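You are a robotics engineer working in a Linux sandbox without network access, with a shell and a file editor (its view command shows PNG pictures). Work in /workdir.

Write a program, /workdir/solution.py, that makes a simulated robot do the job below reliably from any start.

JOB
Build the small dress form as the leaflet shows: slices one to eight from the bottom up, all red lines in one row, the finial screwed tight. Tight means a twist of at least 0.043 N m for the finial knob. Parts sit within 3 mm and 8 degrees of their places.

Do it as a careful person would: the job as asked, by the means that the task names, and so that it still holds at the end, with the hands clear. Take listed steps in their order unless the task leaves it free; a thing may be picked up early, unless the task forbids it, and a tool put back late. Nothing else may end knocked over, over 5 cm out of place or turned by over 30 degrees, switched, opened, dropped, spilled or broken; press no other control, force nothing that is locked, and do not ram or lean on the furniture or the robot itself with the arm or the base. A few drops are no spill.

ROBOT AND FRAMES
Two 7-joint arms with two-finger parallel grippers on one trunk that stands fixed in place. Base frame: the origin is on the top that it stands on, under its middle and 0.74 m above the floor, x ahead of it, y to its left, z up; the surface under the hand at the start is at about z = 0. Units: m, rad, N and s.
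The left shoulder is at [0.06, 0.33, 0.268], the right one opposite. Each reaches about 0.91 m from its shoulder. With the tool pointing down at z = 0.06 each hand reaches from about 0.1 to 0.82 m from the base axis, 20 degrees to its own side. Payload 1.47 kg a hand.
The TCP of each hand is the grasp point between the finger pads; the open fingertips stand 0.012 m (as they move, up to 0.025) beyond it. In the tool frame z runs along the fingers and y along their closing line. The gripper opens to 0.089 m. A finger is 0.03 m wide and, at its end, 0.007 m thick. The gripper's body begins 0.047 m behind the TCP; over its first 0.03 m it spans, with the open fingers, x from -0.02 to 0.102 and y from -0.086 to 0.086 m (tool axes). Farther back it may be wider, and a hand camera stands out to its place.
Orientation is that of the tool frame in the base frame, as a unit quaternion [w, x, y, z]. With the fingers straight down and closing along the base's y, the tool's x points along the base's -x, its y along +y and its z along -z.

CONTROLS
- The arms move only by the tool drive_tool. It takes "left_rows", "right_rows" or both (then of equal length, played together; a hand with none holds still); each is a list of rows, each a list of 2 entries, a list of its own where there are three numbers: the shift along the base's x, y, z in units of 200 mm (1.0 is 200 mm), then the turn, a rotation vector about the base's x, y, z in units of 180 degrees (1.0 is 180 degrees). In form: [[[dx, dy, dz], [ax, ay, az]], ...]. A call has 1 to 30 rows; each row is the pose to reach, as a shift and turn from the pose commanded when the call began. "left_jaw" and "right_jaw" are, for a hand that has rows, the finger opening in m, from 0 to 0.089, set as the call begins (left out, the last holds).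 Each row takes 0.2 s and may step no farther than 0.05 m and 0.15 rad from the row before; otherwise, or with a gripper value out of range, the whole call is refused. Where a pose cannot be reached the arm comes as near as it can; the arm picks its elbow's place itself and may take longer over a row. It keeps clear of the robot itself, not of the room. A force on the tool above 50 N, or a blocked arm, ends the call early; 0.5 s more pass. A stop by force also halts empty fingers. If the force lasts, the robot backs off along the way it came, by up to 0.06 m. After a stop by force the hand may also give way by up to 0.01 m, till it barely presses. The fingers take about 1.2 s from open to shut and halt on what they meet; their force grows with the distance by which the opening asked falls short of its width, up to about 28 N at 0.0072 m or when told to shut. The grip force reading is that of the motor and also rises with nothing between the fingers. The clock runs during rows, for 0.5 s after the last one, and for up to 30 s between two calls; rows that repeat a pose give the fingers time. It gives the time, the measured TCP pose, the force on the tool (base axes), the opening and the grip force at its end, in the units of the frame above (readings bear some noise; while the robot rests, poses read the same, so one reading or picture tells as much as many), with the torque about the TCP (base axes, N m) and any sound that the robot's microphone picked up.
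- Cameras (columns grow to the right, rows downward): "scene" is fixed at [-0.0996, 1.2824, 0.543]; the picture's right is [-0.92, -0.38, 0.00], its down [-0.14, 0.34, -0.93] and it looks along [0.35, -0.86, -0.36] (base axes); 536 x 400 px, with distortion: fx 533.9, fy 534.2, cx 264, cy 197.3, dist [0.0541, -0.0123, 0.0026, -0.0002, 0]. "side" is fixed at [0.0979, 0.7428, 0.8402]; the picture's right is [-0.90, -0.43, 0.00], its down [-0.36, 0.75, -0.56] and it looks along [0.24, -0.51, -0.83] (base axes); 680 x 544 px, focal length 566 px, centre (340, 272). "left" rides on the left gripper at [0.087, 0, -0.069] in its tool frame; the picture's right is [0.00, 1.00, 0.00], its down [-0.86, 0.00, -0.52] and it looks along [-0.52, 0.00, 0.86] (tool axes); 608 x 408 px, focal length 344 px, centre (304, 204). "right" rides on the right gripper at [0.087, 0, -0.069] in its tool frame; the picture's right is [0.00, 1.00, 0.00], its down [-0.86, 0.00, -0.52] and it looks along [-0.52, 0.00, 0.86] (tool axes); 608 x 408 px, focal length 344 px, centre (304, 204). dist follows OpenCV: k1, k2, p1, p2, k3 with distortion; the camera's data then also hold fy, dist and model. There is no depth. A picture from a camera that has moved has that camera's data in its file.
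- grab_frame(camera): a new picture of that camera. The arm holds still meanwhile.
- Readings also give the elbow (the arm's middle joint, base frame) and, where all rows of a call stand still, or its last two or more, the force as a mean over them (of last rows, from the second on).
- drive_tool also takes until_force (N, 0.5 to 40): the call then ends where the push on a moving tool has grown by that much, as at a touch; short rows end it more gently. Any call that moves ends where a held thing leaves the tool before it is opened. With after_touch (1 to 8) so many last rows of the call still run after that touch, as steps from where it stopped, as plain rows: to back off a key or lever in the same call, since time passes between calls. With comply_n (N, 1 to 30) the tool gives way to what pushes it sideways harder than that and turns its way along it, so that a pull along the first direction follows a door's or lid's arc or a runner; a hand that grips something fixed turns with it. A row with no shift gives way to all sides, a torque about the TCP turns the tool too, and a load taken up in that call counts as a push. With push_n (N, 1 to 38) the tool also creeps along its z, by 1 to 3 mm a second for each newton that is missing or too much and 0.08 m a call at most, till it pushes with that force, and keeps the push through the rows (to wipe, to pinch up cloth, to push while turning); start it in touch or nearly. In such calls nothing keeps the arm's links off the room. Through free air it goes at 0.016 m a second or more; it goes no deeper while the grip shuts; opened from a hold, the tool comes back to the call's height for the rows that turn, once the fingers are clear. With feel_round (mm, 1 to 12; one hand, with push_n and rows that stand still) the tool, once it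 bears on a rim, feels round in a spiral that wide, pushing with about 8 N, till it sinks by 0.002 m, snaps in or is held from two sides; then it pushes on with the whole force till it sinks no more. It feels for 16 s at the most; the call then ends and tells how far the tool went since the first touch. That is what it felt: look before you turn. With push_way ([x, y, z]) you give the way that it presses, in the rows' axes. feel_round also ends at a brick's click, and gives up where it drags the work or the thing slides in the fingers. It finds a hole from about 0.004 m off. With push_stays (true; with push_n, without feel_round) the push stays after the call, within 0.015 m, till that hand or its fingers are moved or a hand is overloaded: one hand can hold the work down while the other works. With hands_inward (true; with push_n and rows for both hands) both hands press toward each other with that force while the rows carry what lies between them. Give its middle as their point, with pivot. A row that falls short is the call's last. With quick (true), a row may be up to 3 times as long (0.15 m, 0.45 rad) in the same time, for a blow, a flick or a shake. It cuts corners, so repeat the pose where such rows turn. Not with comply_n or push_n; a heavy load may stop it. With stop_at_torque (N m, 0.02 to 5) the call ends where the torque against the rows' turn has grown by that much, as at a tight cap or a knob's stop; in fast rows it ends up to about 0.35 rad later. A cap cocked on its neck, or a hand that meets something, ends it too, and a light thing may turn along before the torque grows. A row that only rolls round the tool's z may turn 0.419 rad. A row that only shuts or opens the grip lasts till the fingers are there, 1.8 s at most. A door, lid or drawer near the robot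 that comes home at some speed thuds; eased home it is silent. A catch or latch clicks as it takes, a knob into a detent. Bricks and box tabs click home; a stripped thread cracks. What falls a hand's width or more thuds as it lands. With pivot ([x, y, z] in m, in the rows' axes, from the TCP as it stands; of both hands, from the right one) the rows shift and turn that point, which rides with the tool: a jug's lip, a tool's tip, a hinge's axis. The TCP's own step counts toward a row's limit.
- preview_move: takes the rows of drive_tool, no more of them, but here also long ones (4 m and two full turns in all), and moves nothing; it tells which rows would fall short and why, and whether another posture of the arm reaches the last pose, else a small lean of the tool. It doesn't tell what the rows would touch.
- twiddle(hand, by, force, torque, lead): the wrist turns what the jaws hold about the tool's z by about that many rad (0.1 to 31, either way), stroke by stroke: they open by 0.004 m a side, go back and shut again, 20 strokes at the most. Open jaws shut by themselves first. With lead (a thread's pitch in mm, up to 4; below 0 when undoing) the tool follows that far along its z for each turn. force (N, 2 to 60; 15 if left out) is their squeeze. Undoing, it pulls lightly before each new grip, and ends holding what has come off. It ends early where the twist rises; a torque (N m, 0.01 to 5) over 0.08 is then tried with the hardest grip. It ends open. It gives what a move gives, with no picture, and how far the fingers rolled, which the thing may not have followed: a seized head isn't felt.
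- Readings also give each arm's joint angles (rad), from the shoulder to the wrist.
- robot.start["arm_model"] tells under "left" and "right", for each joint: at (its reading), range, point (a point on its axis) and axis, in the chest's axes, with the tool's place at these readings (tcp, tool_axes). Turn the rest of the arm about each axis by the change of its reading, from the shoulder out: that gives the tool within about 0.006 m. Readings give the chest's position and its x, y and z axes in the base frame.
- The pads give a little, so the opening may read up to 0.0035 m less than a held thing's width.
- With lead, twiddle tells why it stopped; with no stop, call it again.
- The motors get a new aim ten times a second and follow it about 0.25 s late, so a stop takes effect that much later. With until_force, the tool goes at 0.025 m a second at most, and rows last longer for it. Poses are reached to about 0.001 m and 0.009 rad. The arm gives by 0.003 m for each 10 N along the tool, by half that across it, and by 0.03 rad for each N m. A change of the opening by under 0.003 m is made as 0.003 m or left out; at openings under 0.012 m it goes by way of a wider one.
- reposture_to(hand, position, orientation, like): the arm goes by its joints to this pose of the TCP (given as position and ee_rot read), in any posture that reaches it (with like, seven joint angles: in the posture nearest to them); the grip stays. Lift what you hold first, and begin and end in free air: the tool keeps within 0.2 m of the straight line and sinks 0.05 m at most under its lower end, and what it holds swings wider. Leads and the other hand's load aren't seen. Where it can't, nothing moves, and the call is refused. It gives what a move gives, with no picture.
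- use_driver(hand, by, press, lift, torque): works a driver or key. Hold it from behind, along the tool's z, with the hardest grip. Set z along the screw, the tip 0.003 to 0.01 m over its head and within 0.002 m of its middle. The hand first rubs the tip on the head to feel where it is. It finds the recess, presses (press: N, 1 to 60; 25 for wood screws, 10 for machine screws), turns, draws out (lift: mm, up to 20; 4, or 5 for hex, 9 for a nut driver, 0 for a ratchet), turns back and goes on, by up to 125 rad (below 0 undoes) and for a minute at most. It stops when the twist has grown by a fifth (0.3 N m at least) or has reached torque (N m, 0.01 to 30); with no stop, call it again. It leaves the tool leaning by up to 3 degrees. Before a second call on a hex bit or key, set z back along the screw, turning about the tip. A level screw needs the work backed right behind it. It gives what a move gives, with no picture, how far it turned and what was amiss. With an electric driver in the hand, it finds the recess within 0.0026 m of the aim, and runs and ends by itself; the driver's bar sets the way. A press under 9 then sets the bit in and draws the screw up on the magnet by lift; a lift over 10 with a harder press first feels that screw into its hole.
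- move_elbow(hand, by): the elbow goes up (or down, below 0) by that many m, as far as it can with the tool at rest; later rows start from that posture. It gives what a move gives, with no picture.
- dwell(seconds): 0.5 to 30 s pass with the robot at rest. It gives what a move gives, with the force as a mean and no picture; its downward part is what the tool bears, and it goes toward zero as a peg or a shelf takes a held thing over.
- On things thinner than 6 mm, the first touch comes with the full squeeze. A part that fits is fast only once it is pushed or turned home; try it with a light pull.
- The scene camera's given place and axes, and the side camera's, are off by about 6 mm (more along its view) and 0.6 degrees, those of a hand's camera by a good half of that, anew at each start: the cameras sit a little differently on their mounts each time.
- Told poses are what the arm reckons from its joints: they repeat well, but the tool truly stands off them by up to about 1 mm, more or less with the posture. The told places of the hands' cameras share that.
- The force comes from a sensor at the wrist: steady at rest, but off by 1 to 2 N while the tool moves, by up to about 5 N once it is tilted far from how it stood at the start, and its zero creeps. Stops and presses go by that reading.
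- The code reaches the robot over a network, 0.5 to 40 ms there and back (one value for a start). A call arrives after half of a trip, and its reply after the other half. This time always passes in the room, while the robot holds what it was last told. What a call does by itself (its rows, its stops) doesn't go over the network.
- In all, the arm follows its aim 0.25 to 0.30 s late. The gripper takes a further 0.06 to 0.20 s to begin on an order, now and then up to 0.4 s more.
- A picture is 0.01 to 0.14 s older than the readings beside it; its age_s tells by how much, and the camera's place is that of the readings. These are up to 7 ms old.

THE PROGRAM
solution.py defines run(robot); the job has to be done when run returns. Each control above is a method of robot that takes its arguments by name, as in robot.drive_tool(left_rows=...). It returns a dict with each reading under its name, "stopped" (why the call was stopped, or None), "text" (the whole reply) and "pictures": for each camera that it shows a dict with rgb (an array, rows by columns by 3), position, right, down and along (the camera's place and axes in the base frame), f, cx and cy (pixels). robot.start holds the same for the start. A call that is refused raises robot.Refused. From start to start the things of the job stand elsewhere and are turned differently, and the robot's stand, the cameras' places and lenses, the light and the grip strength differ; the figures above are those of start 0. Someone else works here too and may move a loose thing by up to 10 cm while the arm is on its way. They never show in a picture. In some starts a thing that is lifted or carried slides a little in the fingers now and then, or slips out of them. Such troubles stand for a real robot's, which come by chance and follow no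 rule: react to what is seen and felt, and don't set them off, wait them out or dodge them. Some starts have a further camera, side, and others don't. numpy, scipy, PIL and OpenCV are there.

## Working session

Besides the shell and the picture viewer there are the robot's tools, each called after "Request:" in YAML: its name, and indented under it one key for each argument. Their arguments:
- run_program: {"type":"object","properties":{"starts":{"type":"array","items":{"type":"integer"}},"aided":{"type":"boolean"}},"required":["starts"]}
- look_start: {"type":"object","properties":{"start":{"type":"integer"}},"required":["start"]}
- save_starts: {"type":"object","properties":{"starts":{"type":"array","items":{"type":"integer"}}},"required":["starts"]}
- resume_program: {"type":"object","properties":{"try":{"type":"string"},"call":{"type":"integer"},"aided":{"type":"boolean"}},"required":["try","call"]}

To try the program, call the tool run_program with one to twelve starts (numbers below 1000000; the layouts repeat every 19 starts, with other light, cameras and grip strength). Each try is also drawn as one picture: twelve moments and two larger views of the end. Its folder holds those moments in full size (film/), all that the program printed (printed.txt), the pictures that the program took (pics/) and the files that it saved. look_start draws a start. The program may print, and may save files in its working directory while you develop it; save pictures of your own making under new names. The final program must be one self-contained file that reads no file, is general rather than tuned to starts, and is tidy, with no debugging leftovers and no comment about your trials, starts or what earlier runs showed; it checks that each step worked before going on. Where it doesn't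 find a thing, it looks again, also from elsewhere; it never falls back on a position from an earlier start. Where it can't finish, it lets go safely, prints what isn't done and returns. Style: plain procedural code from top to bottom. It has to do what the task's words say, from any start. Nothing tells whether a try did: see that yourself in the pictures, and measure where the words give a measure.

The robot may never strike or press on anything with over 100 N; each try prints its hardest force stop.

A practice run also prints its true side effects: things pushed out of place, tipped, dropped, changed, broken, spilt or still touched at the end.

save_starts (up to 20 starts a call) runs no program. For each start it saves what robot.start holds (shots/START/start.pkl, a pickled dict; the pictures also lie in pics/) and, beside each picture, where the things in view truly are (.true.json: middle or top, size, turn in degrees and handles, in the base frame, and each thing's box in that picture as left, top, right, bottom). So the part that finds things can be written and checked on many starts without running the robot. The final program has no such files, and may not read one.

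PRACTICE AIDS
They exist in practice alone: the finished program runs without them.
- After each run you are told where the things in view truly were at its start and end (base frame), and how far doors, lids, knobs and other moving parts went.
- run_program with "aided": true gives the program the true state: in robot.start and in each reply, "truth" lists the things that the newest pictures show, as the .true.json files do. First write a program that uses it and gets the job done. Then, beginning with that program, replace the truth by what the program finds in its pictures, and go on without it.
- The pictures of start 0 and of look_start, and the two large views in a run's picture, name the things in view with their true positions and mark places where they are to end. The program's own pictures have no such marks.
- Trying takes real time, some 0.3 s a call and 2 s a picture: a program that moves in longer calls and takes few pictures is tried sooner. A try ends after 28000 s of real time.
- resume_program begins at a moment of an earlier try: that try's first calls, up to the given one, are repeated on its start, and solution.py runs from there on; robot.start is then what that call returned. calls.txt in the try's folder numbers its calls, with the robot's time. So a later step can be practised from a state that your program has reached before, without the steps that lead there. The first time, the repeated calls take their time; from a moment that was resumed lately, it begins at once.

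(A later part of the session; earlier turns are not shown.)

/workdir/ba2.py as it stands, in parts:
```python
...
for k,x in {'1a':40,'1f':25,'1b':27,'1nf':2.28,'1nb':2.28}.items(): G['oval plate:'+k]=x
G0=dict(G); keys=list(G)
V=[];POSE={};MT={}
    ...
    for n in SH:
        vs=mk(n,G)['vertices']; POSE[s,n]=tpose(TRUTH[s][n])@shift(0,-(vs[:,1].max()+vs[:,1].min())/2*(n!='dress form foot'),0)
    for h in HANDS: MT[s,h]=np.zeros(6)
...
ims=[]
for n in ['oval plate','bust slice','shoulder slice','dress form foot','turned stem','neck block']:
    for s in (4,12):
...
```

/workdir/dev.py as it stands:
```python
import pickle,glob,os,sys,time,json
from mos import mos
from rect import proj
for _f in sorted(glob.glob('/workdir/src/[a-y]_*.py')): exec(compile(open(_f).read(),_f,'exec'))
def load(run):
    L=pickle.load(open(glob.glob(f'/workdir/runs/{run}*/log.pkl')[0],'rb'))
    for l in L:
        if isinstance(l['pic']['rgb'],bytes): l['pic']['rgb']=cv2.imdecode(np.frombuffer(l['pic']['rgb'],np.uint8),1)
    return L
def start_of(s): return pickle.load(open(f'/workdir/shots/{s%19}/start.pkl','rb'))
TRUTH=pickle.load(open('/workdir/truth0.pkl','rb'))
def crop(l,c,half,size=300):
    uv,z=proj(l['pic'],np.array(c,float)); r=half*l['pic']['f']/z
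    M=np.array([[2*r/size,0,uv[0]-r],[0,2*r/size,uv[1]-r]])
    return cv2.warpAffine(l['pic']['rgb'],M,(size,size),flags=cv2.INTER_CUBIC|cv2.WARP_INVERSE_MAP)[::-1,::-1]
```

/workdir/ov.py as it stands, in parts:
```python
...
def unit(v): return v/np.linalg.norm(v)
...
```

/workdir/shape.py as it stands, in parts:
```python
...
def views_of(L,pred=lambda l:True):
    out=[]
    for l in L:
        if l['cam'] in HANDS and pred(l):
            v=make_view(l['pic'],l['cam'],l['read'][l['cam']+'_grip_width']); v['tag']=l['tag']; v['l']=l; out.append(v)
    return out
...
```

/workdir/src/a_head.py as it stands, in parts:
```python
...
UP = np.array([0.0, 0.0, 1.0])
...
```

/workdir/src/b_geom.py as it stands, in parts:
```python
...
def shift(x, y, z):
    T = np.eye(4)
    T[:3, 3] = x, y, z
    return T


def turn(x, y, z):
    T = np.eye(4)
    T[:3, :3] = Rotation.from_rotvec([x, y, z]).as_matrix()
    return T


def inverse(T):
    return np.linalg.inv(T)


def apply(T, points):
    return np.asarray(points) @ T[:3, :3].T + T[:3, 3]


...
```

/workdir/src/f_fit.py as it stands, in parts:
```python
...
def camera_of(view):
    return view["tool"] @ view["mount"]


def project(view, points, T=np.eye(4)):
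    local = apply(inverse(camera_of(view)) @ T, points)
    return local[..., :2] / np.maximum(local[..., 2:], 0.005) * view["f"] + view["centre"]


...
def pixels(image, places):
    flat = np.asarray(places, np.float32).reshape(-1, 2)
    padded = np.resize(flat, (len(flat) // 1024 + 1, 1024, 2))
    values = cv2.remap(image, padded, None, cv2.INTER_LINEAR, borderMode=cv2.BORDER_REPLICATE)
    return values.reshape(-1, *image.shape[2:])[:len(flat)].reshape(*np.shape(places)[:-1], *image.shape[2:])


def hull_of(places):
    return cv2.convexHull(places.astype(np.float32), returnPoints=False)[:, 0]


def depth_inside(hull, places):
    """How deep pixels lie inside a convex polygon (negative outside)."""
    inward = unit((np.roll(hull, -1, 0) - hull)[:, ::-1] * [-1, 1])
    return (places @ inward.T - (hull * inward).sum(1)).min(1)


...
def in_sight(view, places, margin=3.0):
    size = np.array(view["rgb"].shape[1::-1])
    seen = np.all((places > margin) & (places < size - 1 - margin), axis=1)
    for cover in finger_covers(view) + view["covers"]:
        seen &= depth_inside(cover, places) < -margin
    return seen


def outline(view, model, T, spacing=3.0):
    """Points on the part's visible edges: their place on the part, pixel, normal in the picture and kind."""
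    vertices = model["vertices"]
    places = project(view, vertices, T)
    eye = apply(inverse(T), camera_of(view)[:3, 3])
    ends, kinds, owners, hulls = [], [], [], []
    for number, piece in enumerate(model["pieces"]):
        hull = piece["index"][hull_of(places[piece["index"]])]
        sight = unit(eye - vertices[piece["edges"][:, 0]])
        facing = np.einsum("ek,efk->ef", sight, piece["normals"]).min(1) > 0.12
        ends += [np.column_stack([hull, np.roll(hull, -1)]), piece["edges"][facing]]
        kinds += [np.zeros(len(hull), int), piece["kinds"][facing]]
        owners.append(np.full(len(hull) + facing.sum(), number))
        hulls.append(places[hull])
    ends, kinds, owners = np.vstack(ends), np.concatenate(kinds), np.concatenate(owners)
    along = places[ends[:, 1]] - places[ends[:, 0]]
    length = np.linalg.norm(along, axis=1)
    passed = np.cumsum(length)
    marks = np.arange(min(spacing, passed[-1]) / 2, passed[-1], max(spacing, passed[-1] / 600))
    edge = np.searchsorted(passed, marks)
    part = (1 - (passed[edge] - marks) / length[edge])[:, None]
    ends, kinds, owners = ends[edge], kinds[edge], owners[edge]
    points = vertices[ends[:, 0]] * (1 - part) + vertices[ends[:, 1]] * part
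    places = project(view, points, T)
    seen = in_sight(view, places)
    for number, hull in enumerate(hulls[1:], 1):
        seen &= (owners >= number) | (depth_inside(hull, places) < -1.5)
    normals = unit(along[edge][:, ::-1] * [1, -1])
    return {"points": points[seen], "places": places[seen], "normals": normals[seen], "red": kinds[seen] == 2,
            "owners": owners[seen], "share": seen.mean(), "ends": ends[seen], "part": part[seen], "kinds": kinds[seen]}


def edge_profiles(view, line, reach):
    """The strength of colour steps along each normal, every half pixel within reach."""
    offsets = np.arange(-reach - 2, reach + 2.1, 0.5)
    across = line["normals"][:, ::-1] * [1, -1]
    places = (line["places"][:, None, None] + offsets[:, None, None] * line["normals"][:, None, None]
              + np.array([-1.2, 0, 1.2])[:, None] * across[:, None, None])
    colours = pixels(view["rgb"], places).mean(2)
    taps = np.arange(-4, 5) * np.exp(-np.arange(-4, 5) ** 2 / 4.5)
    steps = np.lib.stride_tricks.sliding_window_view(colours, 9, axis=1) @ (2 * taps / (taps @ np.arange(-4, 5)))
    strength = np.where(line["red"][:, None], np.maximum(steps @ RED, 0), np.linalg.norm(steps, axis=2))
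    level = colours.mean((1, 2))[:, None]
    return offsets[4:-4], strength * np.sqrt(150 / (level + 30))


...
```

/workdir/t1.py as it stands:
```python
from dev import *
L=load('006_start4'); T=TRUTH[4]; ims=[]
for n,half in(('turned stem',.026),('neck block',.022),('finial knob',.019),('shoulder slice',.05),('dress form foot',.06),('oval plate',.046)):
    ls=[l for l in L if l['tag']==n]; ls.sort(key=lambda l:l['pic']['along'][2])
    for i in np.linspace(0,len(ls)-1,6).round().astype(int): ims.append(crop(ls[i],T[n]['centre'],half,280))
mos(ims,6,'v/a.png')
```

View /workdir/v/a.png

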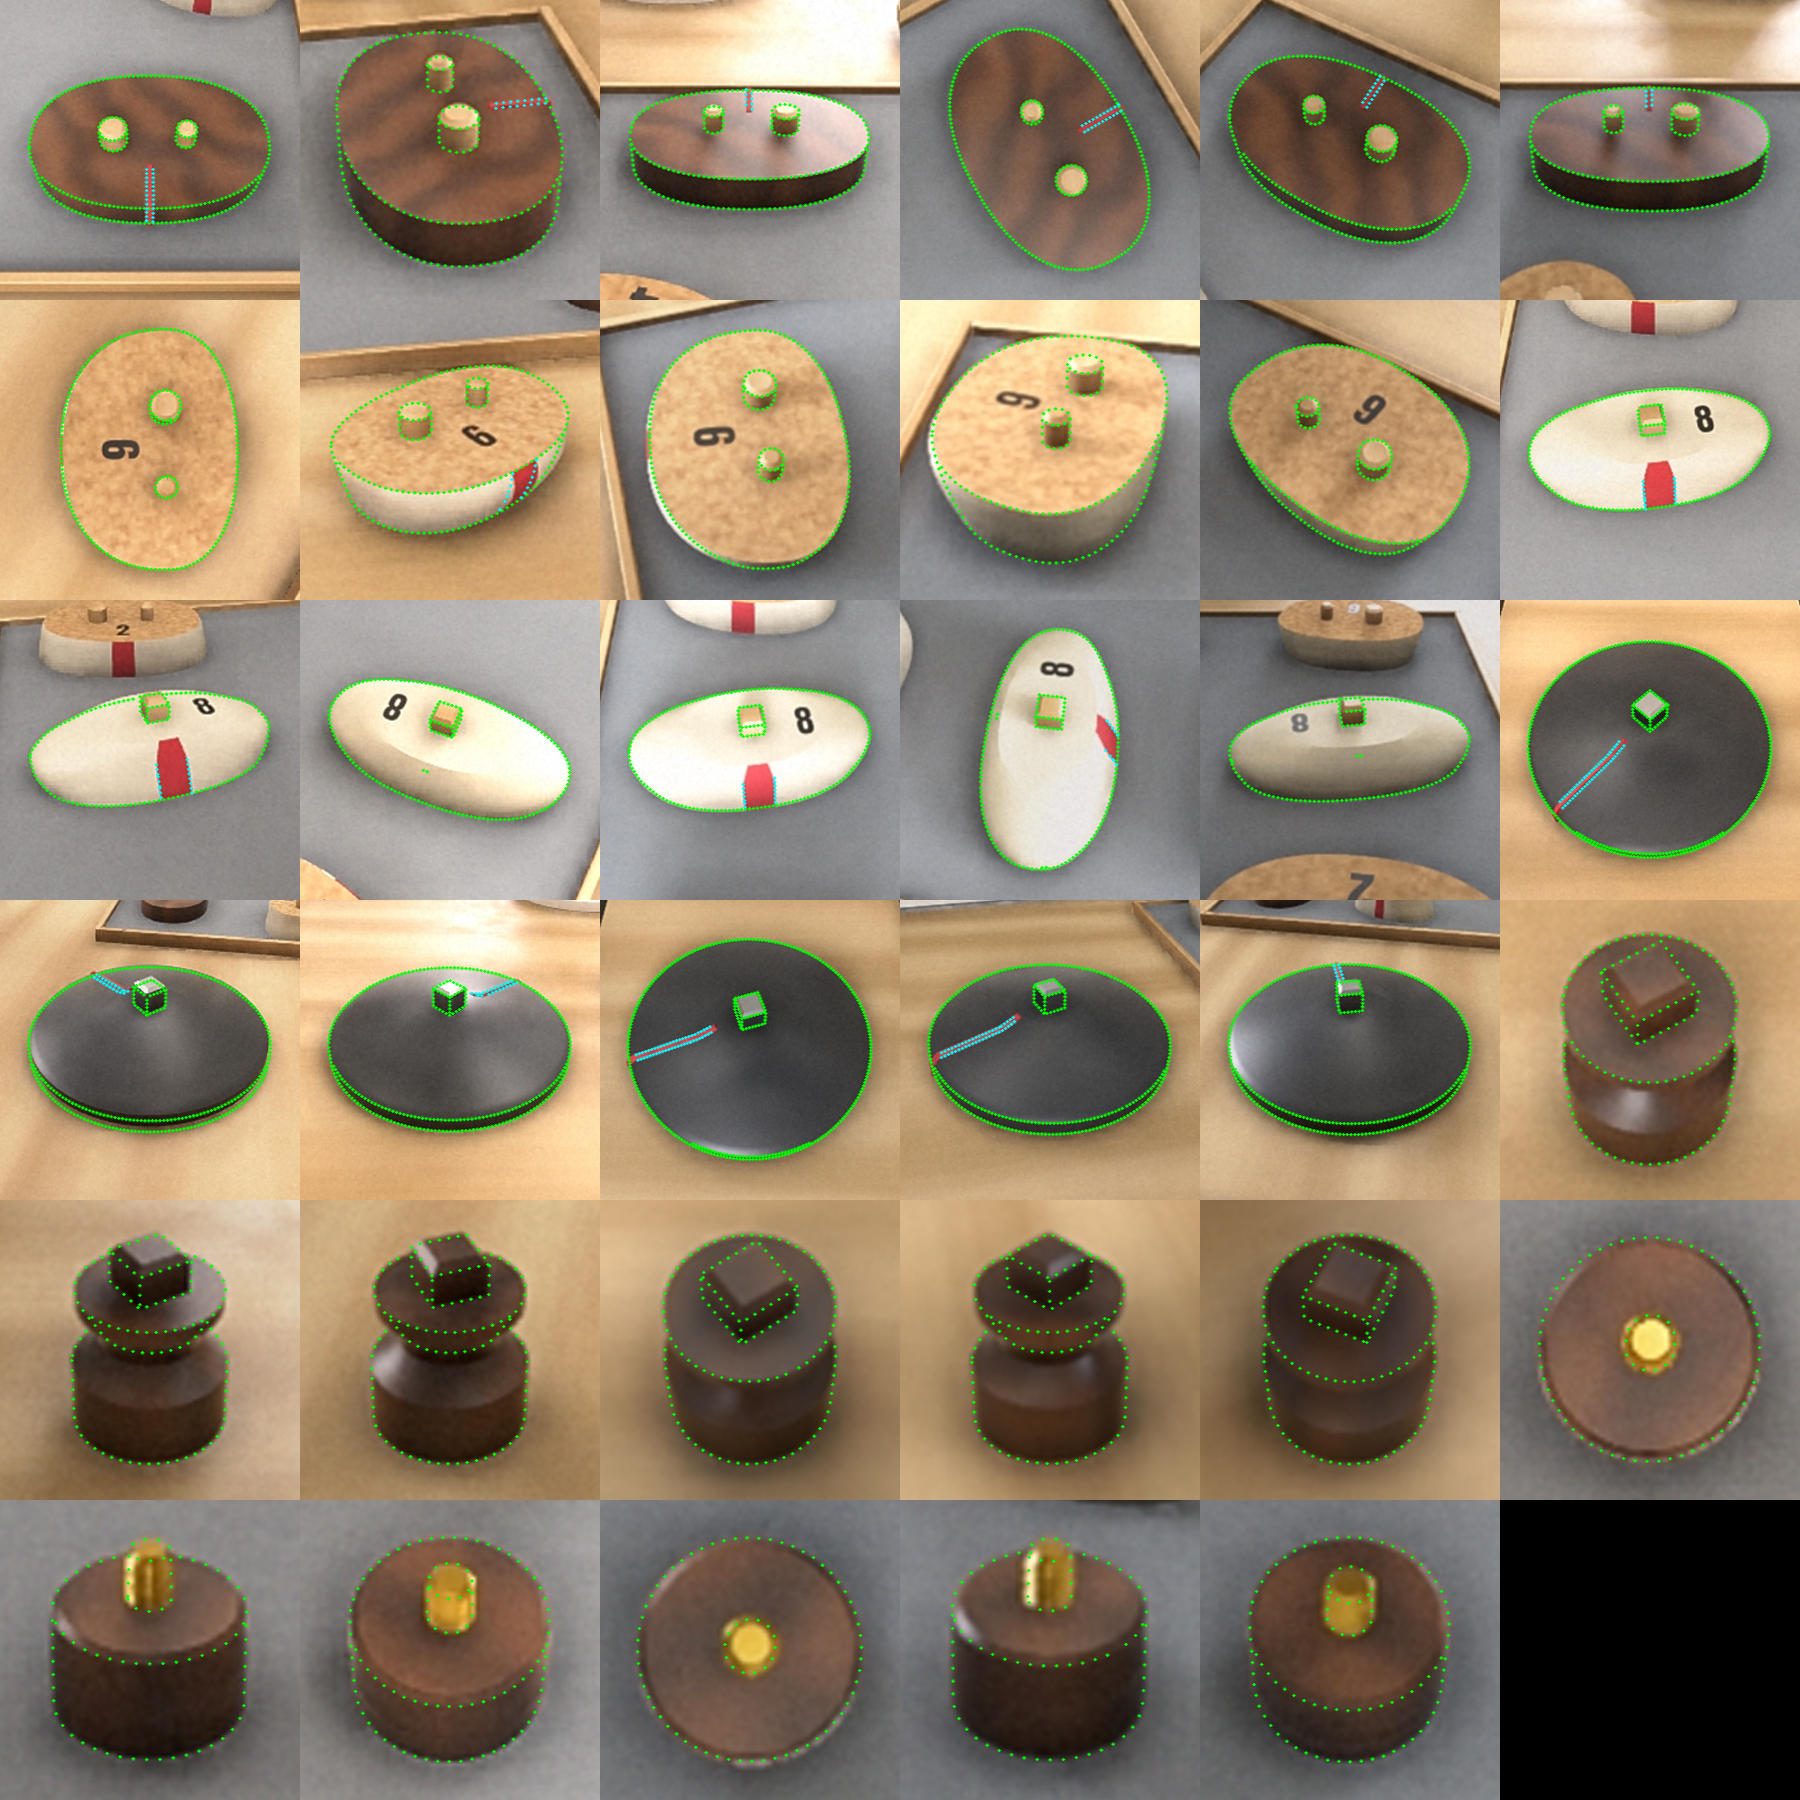

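```bash
cd /workdir; cat > dig.py <<'EOF'
from shape import *
def nud(x): return shift(*x[:3])@turn(*x[3:])
G,POSE,MT,DX=pickle.load(open('ba2.pkl','rb'))
V=[]
for r,s in [('006_start4',4),('006_start12',12)]:
    for v in views_of(load(r),lambda l:l['tag'] not in('ped','hand')): v['s']=s; V.append(v)
for v,dx in zip(V,DX): v['mount']=MOUNT@nud(MT[v['s'],v['hand']]); v['tool']=v['tool']@nud(dx)
ims=[];D={}
for s in (4,12):
  for n in ['thigh slice','hip slice','high hip slice','waist slice','midriff slice','bust slice','chest slice','shoulder slice']:
    X,Y=np.meshgrid(np.arange(-48,48,0.25),np.arange(36,-36,-0.25)); P=np.stack([X,Y,0*X+18],-1)/1000
    A=[pixels(v['rgb'],project(v,P,POSE[s,n])) for v in V if v['s']==s and v['tag']==n and camera_of(v)[2,2]<-0.8]
    a=np.median(A,0); D[s,n]=a; a=a.astype(np.uint8).copy()
    for g in range(-40,41,10): a[-5:,int((g+48)*4)]=0
    for g in range(-30,31,10): a[int((36-g)*4),:5]=0
    ims.append(a)
mos(ims,4,'v/a.png'); pickle.dump(D,open('dig.pkl','wb'))
EOF
python dig.py
```

```text
(no output)
```

View /workdir/v/a.png

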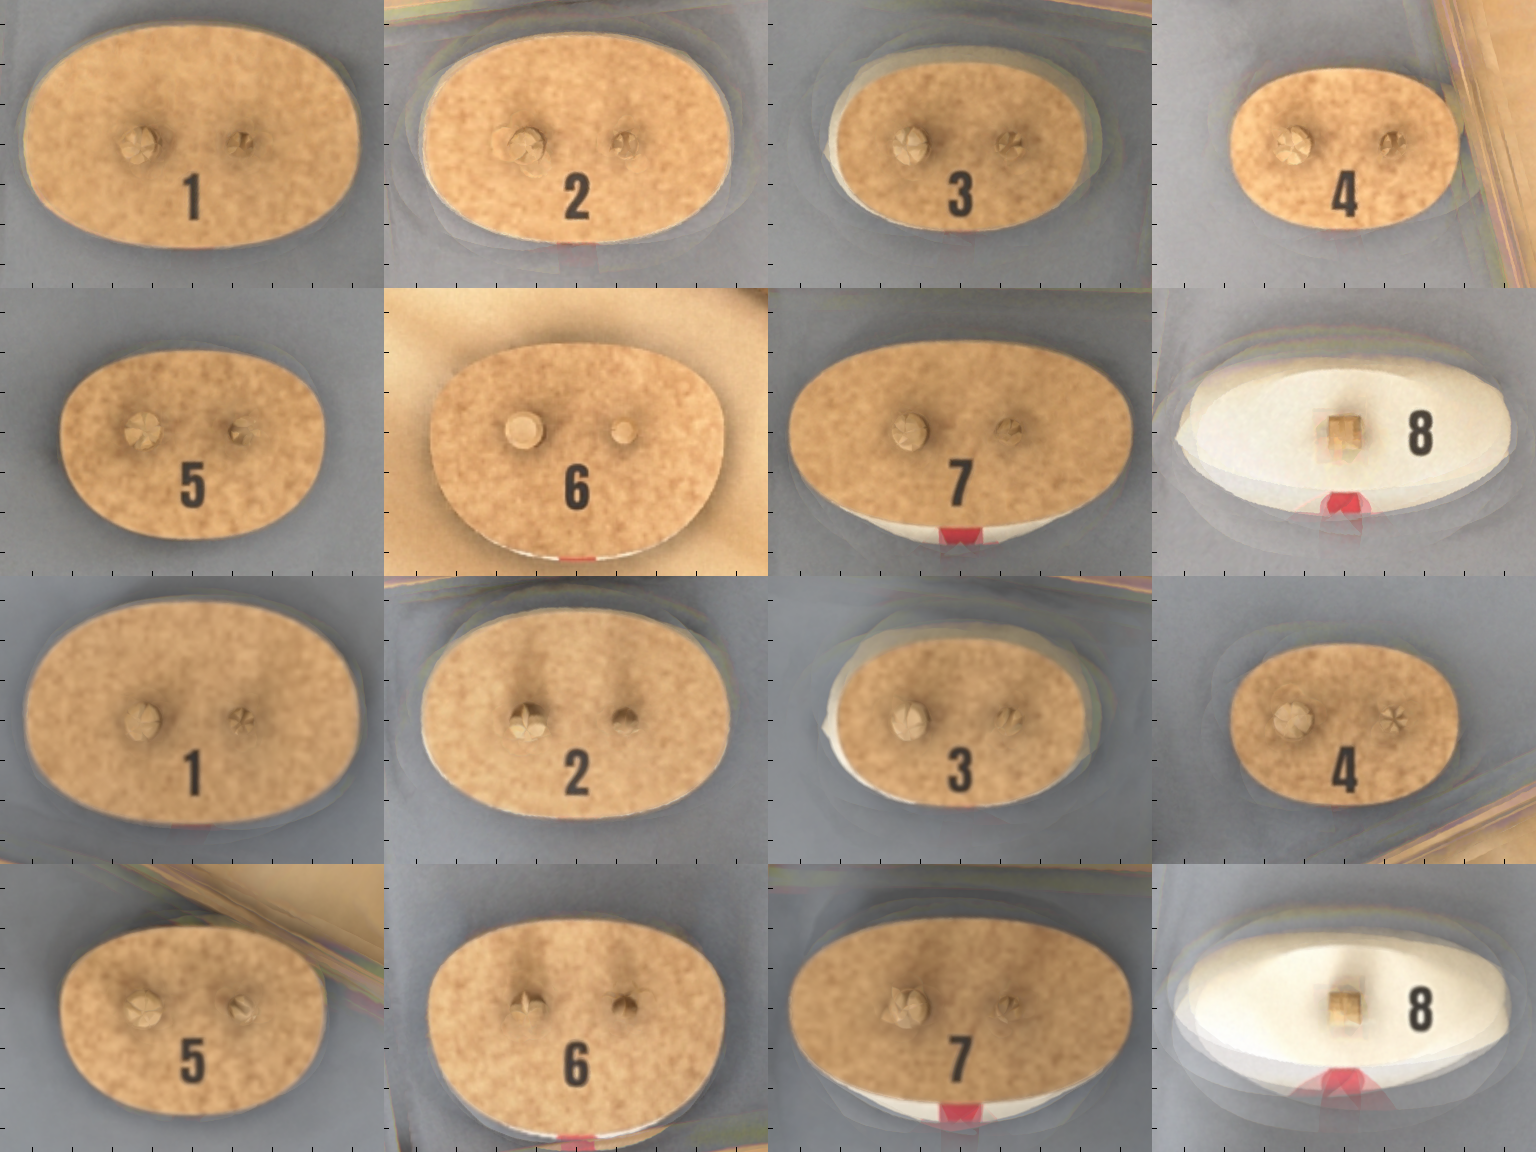

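```bash
cd /workdir; python - <<'EOF'
import pickle,numpy as np,cv2
D=pickle.load(open('dig.pkl','rb'))
names=['thigh slice','hip slice','high hip slice','waist slice','midriff slice','bust slice','chest slice','shoulder slice']
rows=['']*12
for i,n in enumerate(names):
    A=[]
    for s in (4,12):
        g=D[s,n][...,0]; cx,cy=(19,0) if i==7 else (0,-13)
        c,r=int((cx+48)*4),int((36-cy)*4); p=g[r-32:r+33,c-20:c+21]; hi=np.percentile(p,70); lo=np.percentile(p,3)
        d=np.clip((hi*0.9-p)/(hi*0.9-lo),0,1); m=d>0.5; ys,xs=np.nonzero(m)
        print(n,s,'x',(xs.min()-20)/4,(xs.max()-20)/4,'y',(32-ys.min())/4,(32-ys.max())/4)
        A.append(d)
    d=np.mean(A,0)[8:56,5:37]
    d=cv2.resize(d,(8,12),interpolation=cv2.INTER_AREA)
    for k in range(12): rows[k]+=''.join('.-+#'[int(np.clip(round(x*3.2),0,3))] for x in d[k])+' '
print('\n'.join(rows))
EOF
sed -i "s/^G0=dict(G); keys=list(G)/G.update({k:x for k,x in pickle.load(open('ba2.pkl','rb'))[0].items()})\nfor k,x in {'a3':42.5,'a4':39,'a5':33,'f4':16.7,'f5':14.8,'b3':19,'b4':17.6,'b5':15.8}.items(): G['shoulder slice:'+k]=x\nG0=dict(G); keys=list(G)/" ba2.py; python ba2.py | grep -A1 -E "^n=|shoulder|bust|chest"
```

```text
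thigh slice 4 x -2.0 1.25 y 5.5 -5.75
thigh slice 12 x -1.75 1.5 y 5.5 -5.5
hip slice 4 x -2.75 3.0 y 5.75 -5.5
hip slice 12 x -2.5 2.75 y 5.75 -5.5
high hip slice 4 x -2.75 2.75 y 6.25 -5.0
high hip slice 12 x -2.75 2.5 y 6.25 -4.75
waist slice 4 x -3.0 3.0 y 6.25 -5.0
waist slice 12 x -3.0 3.0 y 6.25 -5.0
midriff slice 4 x -2.75 2.75 y 5.5 -5.75
midriff slice 12 x -2.75 2.75 y 5.5 -5.5
bust slice 4 x -2.75 3.0 y 5.0 -6.25
bust slice 12 x -2.75 2.75 y 4.5 -6.5
chest slice 4 x -2.5 2.75 y 6.25 -5.25
chest slice 12 x -2.5 2.75 y 6.0 -5.25
shoulder slice 4 x -2.5 2.75 y 5.5 -5.75
shoulder slice 12 x -2.5 2.75 y 5.25 -5.5
...---.. ..-++-.. .-###+.. ..-###-. .------. ........ .+####+. ...--... 
..-+#-.. .-####+. .+#+##-. ..-###-. .+####-. ..-++-.. .+++##+. .-####-. 
.-###-.. .+#+-##. .++--#+. ..+#+#-. .+#+--.. .-####-. ....+#+. .+#++#+. 
..-+#-.. .##--##. ....+#+. ..#++#-. .+#--... .+#--#+. ...-##-. .+#--#+. 
...+#-.. .-+.-#+. ...-##-. .-#-+#-. .+####-. .+#-.--. ...-#+.. .+#-+#+. 
...+#-.. ....+#-. ...-##-. .+#.+#-. .+#++#+. .##---.. ...+#-.. .-####-. 
...+#-.. ...-#+.. ....+#+. .++.+#-. .--.-#+. .#####-. ..-##... .+#++#-. 
...+#-.. ..-##-.. .++.-#+. .#+-+#+. ....-#+. .##++#+. ..-#+... .+#--#+. 
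...+#-.. ..+#-... .##.-#+. -######. .++.-#+. .##--#+. ..+#-... .+#.-#+. 
...+#-.. .-##-... .+#+##-. .---+#+. .##--#+. .##--#+. ..##-... .+#--#+. 
...+#-.. .+####+. .-+##+.. ....+#-. .+####-. .+#++#+. .-##.... .-####-. 
...++-.. .++++++. ........ .....-.. ..++++.. .-####-. ..--.... ..+++-.. 
n=2.27 px=12.05 r1=4.56 r2=3.23 ph=6.64 a0=40.02 f0=25.04 b0=26.92 a1=41.63 f1=25.81 b1=29.81 a2=38.12 f2=24.59 b2=27.33 a3=30.94 f3=21.54 b3=20.46 a4=28.45 f4=21.24 b4=19.06 a5=33.02 f5=26.64 b5=20.51 a6=37.05 f6=31.93 b6=22.29 a7=42.83 f7=23.81 b7=22.59 ma0=1.26 mf0=0.87 mb0=1.24 red0=5.19 ma1=1.09 mf1=0.97 mb1=0.76 red1=5.01 ma2=1.10 mf2=0.43 mb2=0.10 red2=4.16 ma3=-0.12 mf3=-0.27 mb3=-0.02 red3=3.56 ma4=0.83 mf4=-0.69 mb4=0.31 red4=3.75 ma5=0.13 mf5=-0.10 mb5=0.36 red5=4.68 ma6=0.66 mf6=0.78 mb6=1.06 red6=5.02
thigh slice rms 0.18 w 0.55 | pegs 0.24 w 0.38 
--
bust slice rms 0.17 w 0.64 | pegs 0.21 w 0.53 
     [[0.3, 0.2, -0.4], [0.2, 0.1, 0.0]]
chest slice rms 0.20 w 0.52 | pegs 0.22 w 0.41 
     [[0.7, 0.4, -0.1], [0.1, 0.9, -0.0]]
--
shoulder slice rms 0.18 w 0.57 | pegs 0.19 w 0.59 a0=42.87 a1=44.63 a2=45.17 a3=42.34 a4=36.62 a5=30.91 f0=23.93 f1=22.37 f2=20.26 f3=17.79 f4=16.61 f5=14.87 b0=22.49 b1=22.03 b2=21.15 b3=19.51 b4=17.76 b5=15.85 n=2.27 h=4.03 c=1.62 red=5.49
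     [[0.1, 0.4, -0.0], [0.1, 0.4, 0.1]]
```

```bash
cd /workdir; cat > src/e_parts.py <<'EOF'


# ---------------------------------------------------------------- the parts (sizes in mm)
# A part's frame: origin under its middle, z up, the red line toward -y, the thick peg toward -x.

SLICES = [f"slice {number}" for number in range(1, 9)]
ORDER = ["foot", "stem", "plate", *SLICES, "neck block", "finial"]
SECTIONS = np.array([(40.0, 25.0, 27.0), (41.6, 25.8, 29.8), (38.1, 24.6, 27.3), (30.9, 21.5, 20.5),
                     (28.4, 21.2, 19.1), (33.0, 26.6, 20.5), (37.0, 31.9, 22.3), (42.8, 23.8, 22.6)])
BULGES = np.array([(1.3, 0.9, 1.2), (1.1, 1.0, 0.8), (1.1, 0.4, 0.1), (-0.1, -0.3, 0.0),
                   (0.8, -0.7, 0.3), (0.1, -0.1, 0.4), (0.7, 0.8, 1.1)])
SHOULDER = [(0, 42.8, 23.8, 22.6), (4, 44.6, 22.4, 22.0), (8, 45.2, 20.3, 21.1), (12, 42.3, 17.8, 19.5),
            (15, 36.6, 16.6, 17.8), (18, 30.9, 14.9, 15.8)]
RED_WIDTHS = [10.4, 10.0, 8.3, 7.1, 7.5, 9.4, 10.0, 11.0]
DIGITS = """
...---.. ..-++-.. .-###+.. ..-###-. .------. ........ .+####+. ...--...
..-+#-.. .-####+. .+#+##-. ..-###-. .+####-. ..-++-.. .+++##+. .-####-.
.-###-.. .+#+-##. .++--#+. ..+#+#-. .+#+--.. .-####-. ....+#+. .+#++#+.
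..-+#-.. .##--##. ....+#+. ..#++#-. .+#--... .+#--#+. ...-##-. .+#--#+.
...+#-.. .-+.-#+. ...-##-. .-#-+#-. .+####-. .+#-.--. ...-#+.. .+#-+#+.
...+#-.. ....+#-. ...-##-. .+#.+#-. .+#++#+. .##---.. ...+#-.. .-####-.
...+#-.. ...-#+.. ....+#+. .++.+#-. .--.-#+. .#####-. ..-##... .+#++#-.
...+#-.. ..-##-.. .++.-#+. .#+-+#+. ....-#+. .##++#+. ..-#+... .+#--#+.
...+#-.. ..+#-... .##.-#+. -######. .++.-#+. .##--#+. ..+#-... .+#.-#+.
...+#-.. .-##-... .+#+##-. .---+#+. .##--#+. .##--#+. ..##-... .+#--#+.
...+#-.. .+####+. .-+##+.. ....+#-. .+####-. .+#++#+. .-##.... .-####-.
...++-.. .++++++. ........ .....-.. ..++++.. .-####-. ..--.... ..+++-..
""".split()


def oval(z, half_length, front, back, power=2.27, count=64):
    angle = (np.arange(count) + 0.5) * 2 * np.pi / count
    x, y = np.cos(angle), np.sin(angle)
    radius = (np.abs(x) ** power + np.abs(y) ** power) ** (-1 / power)
    return np.column_stack([half_length * radius * x, np.where(y < 0, front, back) * radius * y, np.full(count, z)])


def turned(profile, x=0.0, count=32):
    return np.array([oval(z, r, r, r, 2, count) + [x, 0, 0] for z, r in profile])


def square_peg(bottom, top, half):
    return np.array([[(x, y, z) for x, y in ((half, half), (-half, half), (-half, -half), (half, -half))]
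                     for z in (bottom, top)])


def round_pegs(z):
    return [turned([(z, r), (z + 6.6, r)], x, 16) for x, r in ((-12, 4.55), (12, 3.25))]


def solid(pieces, rise, period, red=(), red_width=0.0):
    """A model made of convex pieces, each a pile of rings, with a red line along the (y, z) points of red.

    The next part sits higher by rise. The part looks the same after a turn by period.
    """
    vertices, built = np.zeros((0, 3)), []
    for rings in pieces:
        index = len(vertices) + np.arange(rings.size // 3).reshape(rings.shape[:2])
        ahead = np.roll(rings, -1, 1)
        sides = unit(np.cross(ahead[1:] - rings[:-1], rings[1:] - ahead[:-1]))
        above = np.concatenate([sides[1:], np.broadcast_to(UP, sides[:1].shape)])
        edges = np.stack([np.stack([index[1:], np.roll(index[1:], -1, 1)], 2), np.stack([index[:-1], index[1:]], 2)])
        normals = np.stack([np.stack([sides, above], 2), np.stack([sides, np.roll(sides, 1, 1)], 2)])
        sharp = normals.prod(3).sum(3) < 0.75
        built.append({"index": index.ravel(), "edges": edges[sharp], "normals": normals[sharp],
                      "red": np.zeros(sharp.sum(), bool)})
        vertices = np.vstack([vertices, rings.reshape(-1, 3)])
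    body = built[0]
    for side in (1, -1) if len(red) else ():
        path = np.column_stack([np.full(len(red), side * red_width / 2), red])
        index = len(vertices) + np.arange(len(path))
        outward = unit(np.cross([1, 0, 0], np.diff(path, axis=0)))
        body["edges"] = np.vstack([body["edges"], np.column_stack([index[:-1], index[1:]])[:, ::side]])
        body["normals"] = np.vstack([body["normals"], np.stack([outward, outward], 1)])
        body["red"] = np.append(body["red"], np.ones(len(outward), bool))
        vertices = np.vstack([vertices, path])
    return {"vertices": vertices / 1000, "pieces": built, "rise": rise / 1000, "period": period,
            "body": pieces[0].reshape(-1, 3) / 1000, "radius": np.hypot(*vertices[:, :2].T).max() / 1000}


def slice_model(k):
    if k < 7:
        rings = [(18 * u, *((1 - u) * SECTIONS[k] + u * SECTIONS[k + 1] + 4 * u * (1 - u) * BULGES[k]))
                 for u in np.linspace(0, 1, 5)]
        pegs, red, digit_at = round_pegs(18), rings, (0, -13)
    else:
        rings, pegs, red, digit_at = SHOULDER, [square_peg(18, 24.4, 4.0)], SHOULDER[:4], (19, 0)
    model = solid([np.array([oval(*ring) for ring in rings]), *pegs], 18, 2 * np.pi,
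                  [(-front, z) for z, _, front, _ in red], RED_WIDTHS[k])
    ink = np.pad([[".-+#".index(c) / 3 for c in row] for row in DIGITS[k::8]], 1)
    x, y = np.meshgrid(np.arange(-4.5, 5), np.arange(6.5, -7, -1))
    model["digit"] = np.column_stack([x.ravel() + digit_at[0], y.ravel() + digit_at[1], np.full(x.size, 18)]) / 1000
    model["ink"] = unit((cv2.GaussianBlur(ink, (0, 0), 0.5) - ink.mean()).ravel())
    return model


MODELS = {
    "foot": solid([turned([(0, 55.3), (5.9, 55.3), (8.8, 52.3), (18, 12)], count=72), square_peg(18, 27.5, 5.1)],
                  18, 2 * np.pi, [(-52, 9.2), (-24, 13.2), (-17, 16.4)], 2.8),
    "stem": solid([turned([(0, 14), (12.6, 14), (20.4, 9)]), turned([(20.4, 9), (27.6, 13.1)]),
                   square_peg(28, 34.3, 5.1)], 28, np.pi / 2),
    "plate": solid([np.array([oval(z, *SECTIONS[0]) for z in (0, 12)]), *round_pegs(12)],
                   12, 2 * np.pi, [(-25.3, 0), (-25.3, 12.3), (-11, 12.3)], 2.1),
    **{name: slice_model(k) for k, name in enumerate(SLICES)},
    "neck block": solid([turned([(0, 12.8), (14.9, 12.6)]), turned([(16, 2.8), (23.5, 2.6)], count=16)], 16, 0),
    "finial": solid([turned([(0, 8.9), (4, 9.7), (8, 10.5), (12, 10.9), (15, 10.5), (18, 9.1), (20, 5.2), (21, 2)])],
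                    21, 0)}
SEATS = dict(zip(ORDER, np.cumsum([0] + [MODELS[name]["rise"] for name in ORDER])))
EOF
python - <<'EOF'
import re
s=open('/workdir/src/f_fit.py').read()
a=s.index('def outline('); b=s.index('def edge_profiles')
new='''def outline(view, model, T, spacing=3.0):
    """Points on the part's visible edges, with their pixels and their normals in the picture."""
    vertices = model["vertices"]
    places = project(view, vertices, T)
    eye = apply(inverse(T), camera_of(view)[:3, 3])
    ends, red, owners, hulls = [], [], [], []
    for number, piece in enumerate(model["pieces"]):
        hull = piece["index"][hull_of(places[piece["index"]])]
        sight = unit(eye - vertices[piece["edges"][:, 0]])
        facing = np.einsum("ek,efk->ef", sight, piece["normals"]).min(1) > 0.12
        ends += [np.column_stack([hull, np.roll(hull, -1)]), piece["edges"][facing]]
        red += [np.zeros(len(hull), bool), piece["red"][facing]]
        owners.append(np.full(len(hull) + facing.sum(), number))
        hulls.append(places[hull])
    ends, red, owners = np.vstack(ends), np.concatenate(red), np.concatenate(owners)
    along = places[ends[:, 1]] - places[ends[:, 0]]
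    length = np.linalg.norm(along, axis=1)
    passed = np.cumsum(length)
    marks = np.arange(min(spacing, passed[-1]) / 2, passed[-1], max(spacing, passed[-1] / 600))
    edge = np.searchsorted(passed, marks)
    part = (1 - (passed[edge] - marks) / length[edge])[:, None]
    points = vertices[ends[edge, 0]] * (1 - part) + vertices[ends[edge, 1]] * part
    places = project(view, points, T)
    seen = in_sight(view, places)
    share = seen.mean()
    for number, hull in enumerate(hulls[1:], 1):
        seen &= (owners[edge] >= number) | (depth_inside(hull, places) < -1.5)
    edge = edge[seen]
    return {"points": points[seen], "places": places[seen], "normals": unit(along[edge, ::-1] * [1, -1]),
            "red": red[edge], "owners": owners[edge], "share": share}


'''
open('/workdir/src/f_fit.py','w').write(s[:a]+new+s[b:])
EOF
mkdir -p old; mv ex1.py ex2.py ex3.py ex4.py ex5.py ba.py ba2.py shape.py dig.py kin0.py lib0.py ov.py t1.py lay.py old/
python -c "
from dev import *
print(SEATS)
for s in range(19):
    T=TRUTH[s]; print(s,[(k,v['centre'][:2],v['yaw']) for k,v in T.items() if 'tray' in k or 'foot' in k or 'leaf' in k])
print({k for s in range(19) for k in TRUTH[s]})
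"
```

```text
{'foot': np.float64(0.0), 'stem': np.float64(0.018), 'plate': np.float64(0.046), 'slice 1': np.float64(0.057999999999999996), 'slice 2': np.float64(0.076), 'slice 3': np.float64(0.094), 'slice 4': np.float64(0.112), 'slice 5': np.float64(0.13), 'slice 6': np.float64(0.148), 'slice 7': np.float64(0.16599999999999998), 'slice 8': np.float64(0.18399999999999997), 'neck block': np.float64(0.20199999999999996), 'finial': np.float64(0.21799999999999997)}
0 [('dress form foot', [0.338, 0.162], 110.0), ('dress form leaflet', [0.581, 0.117], -89.0), ('stem tray', [0.32, -0.063], -93.0), ('slice tray', [0.307, 0.385], -90.0)]
1 [('dress form foot', [0.283, -0.095], -95.0), ('stem tray', [0.339, -0.325], -98.0), ('dress form leaflet', [0.616, -0.065], -89.0), ('slice tray', [0.357, 0.135], -90.0)]
2 [('dress form foot', [0.378, 0.207], 119.0), ('slice tray', [0.357, 0.435], -90.0), ('dress form leaflet', [0.622, 0.242], -90.0), ('stem tray', [0.357, -0.015], -90.0)]
3 [('dress form foot', [0.245, 0.164], 15.0), ('stem tray', [0.316, -0.074], -96.0), ('dress form leaflet', [0.578, 0.165], -90.0), ('slice tray', [0.307, 0.385], -90.0)]
4 [('dress form foot', [0.278, 0.213], -135.0), ('stem tray', [0.357, -0.015], -90.0), ('dress form leaflet', [0.619, 0.255], -94.0)]
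5 [('dress form foot', [0.292, 0.007], -67.0), ('slice tray', [0.357, 0.235], -90.0), ('stem tray', [0.368, -0.22], -89.0), ('dress form leaflet', [0.62, 0.007], -89.0)]
6 [('dress form foot', [0.227, 0.156], 47.0), ('slice tray', [0.307, 0.385], -90.0), ('stem tray', [0.307, -0.065], -90.0), ('dress form leaflet', [0.571, 0.134], -87.0)]
7 [('dress form foot', [0.214, 0.01], 139.0), ('dress form leaflet', [0.52, 0.003], -90.0), ('stem tray', [0.265, -0.221], -86.0), ('slice tray', [0.257, 0.235], -90.0)]
8 [('dress form foot', [0.364, -0.036], -110.0), ('stem tray', [0.357, -0.265], -90.0), ('slice tray', [0.354, 0.188], -88.0), ('dress form leaflet', [0.63, -0.044], -89.0)]
9 [('dress form foot', [0.276, 0.216], -70.0), ('dress form leaflet', [0.521, 0.21], -90.0), ('stem tray', [0.269, -0.026], -91.0)]
10 [('dress form foot', [0.388, 0.009], -155.0), ('dress form leaflet', [0.618, 0.026], -86.0), ('stem tray', [0.357, -0.215], -90.0), ('slice tray', [0.357, 0.235], -90.0)]
11 [('dress form foot', [0.33, 0.102], -100.0), ('dress form leaflet', [0.618, 0.129], -92.0), ('stem tray', [0.341, -0.117], -90.0), ('slice tray', [0.357, 0.335], -90.0)]
12 [('dress form foot', [0.351, 0.104], -163.0), ('dress form leaflet', [0.616, 0.084], -87.0), ('slice tray', [0.357, 0.335], -90.0), ('stem tray', [0.357, -0.115], -90.0)]
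13 [('dress form foot', [0.351, 0.014], -15.0), ('stem tray', [0.368, -0.246], -95.0), ('dress form leaflet', [0.626, 0.009], -90.0), ('slice tray', [0.35, 0.237], -89.0)]
14 [('dress form foot', [0.254, 0.015], 24.0), ('dress form leaflet', [0.529, -0.001], -89.0), ('stem tray', [0.273, -0.226], -93.0), ('slice tray', [0.257, 0.235], -90.0)]
15 [('dress form foot', [0.345, 0.114], 8.0), ('stem tray', [0.357, -0.115], -90.0), ('dress form leaflet', [0.625, 0.07], -89.0), ('slice tray', [0.357, 0.335], -90.0)]
16 [('dress form foot', [0.316, 0.217], -69.0), ('stem tray', [0.357, -0.015], -90.0), ('slice tray', [0.357, 0.435], -90.0), ('dress form leaflet', [0.617, 0.224], -91.0)]
17 [('dress form foot', [0.333, 0.169], 106.0), ('dress form leaflet', [0.566, 0.169], -90.0), ('stem tray', [0.288, -0.065], -89.0), ('slice tray', [0.307, 0.385], -90.0)]
18 [('dress form foot', [0.363, -0.001], -178.0), ('stem tray', [0.373, -0.225], -86.0), ('slice tray', [0.357, 0.235], -90.0), ('dress form leaflet', [0.632, 0.036], -91.0)]
{'dress form leaflet', 'thigh slice', 'slice tray', 'dress form foot', 'chest slice', 'hip slice', 'waist slice', 'bust slice', 'shoulder slice', 'high hip slice', 'neck block', 'stem tray', 'yellow t-shirt', 'finial knob', 'turned stem', 'midriff slice', 'oval plate'}
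```

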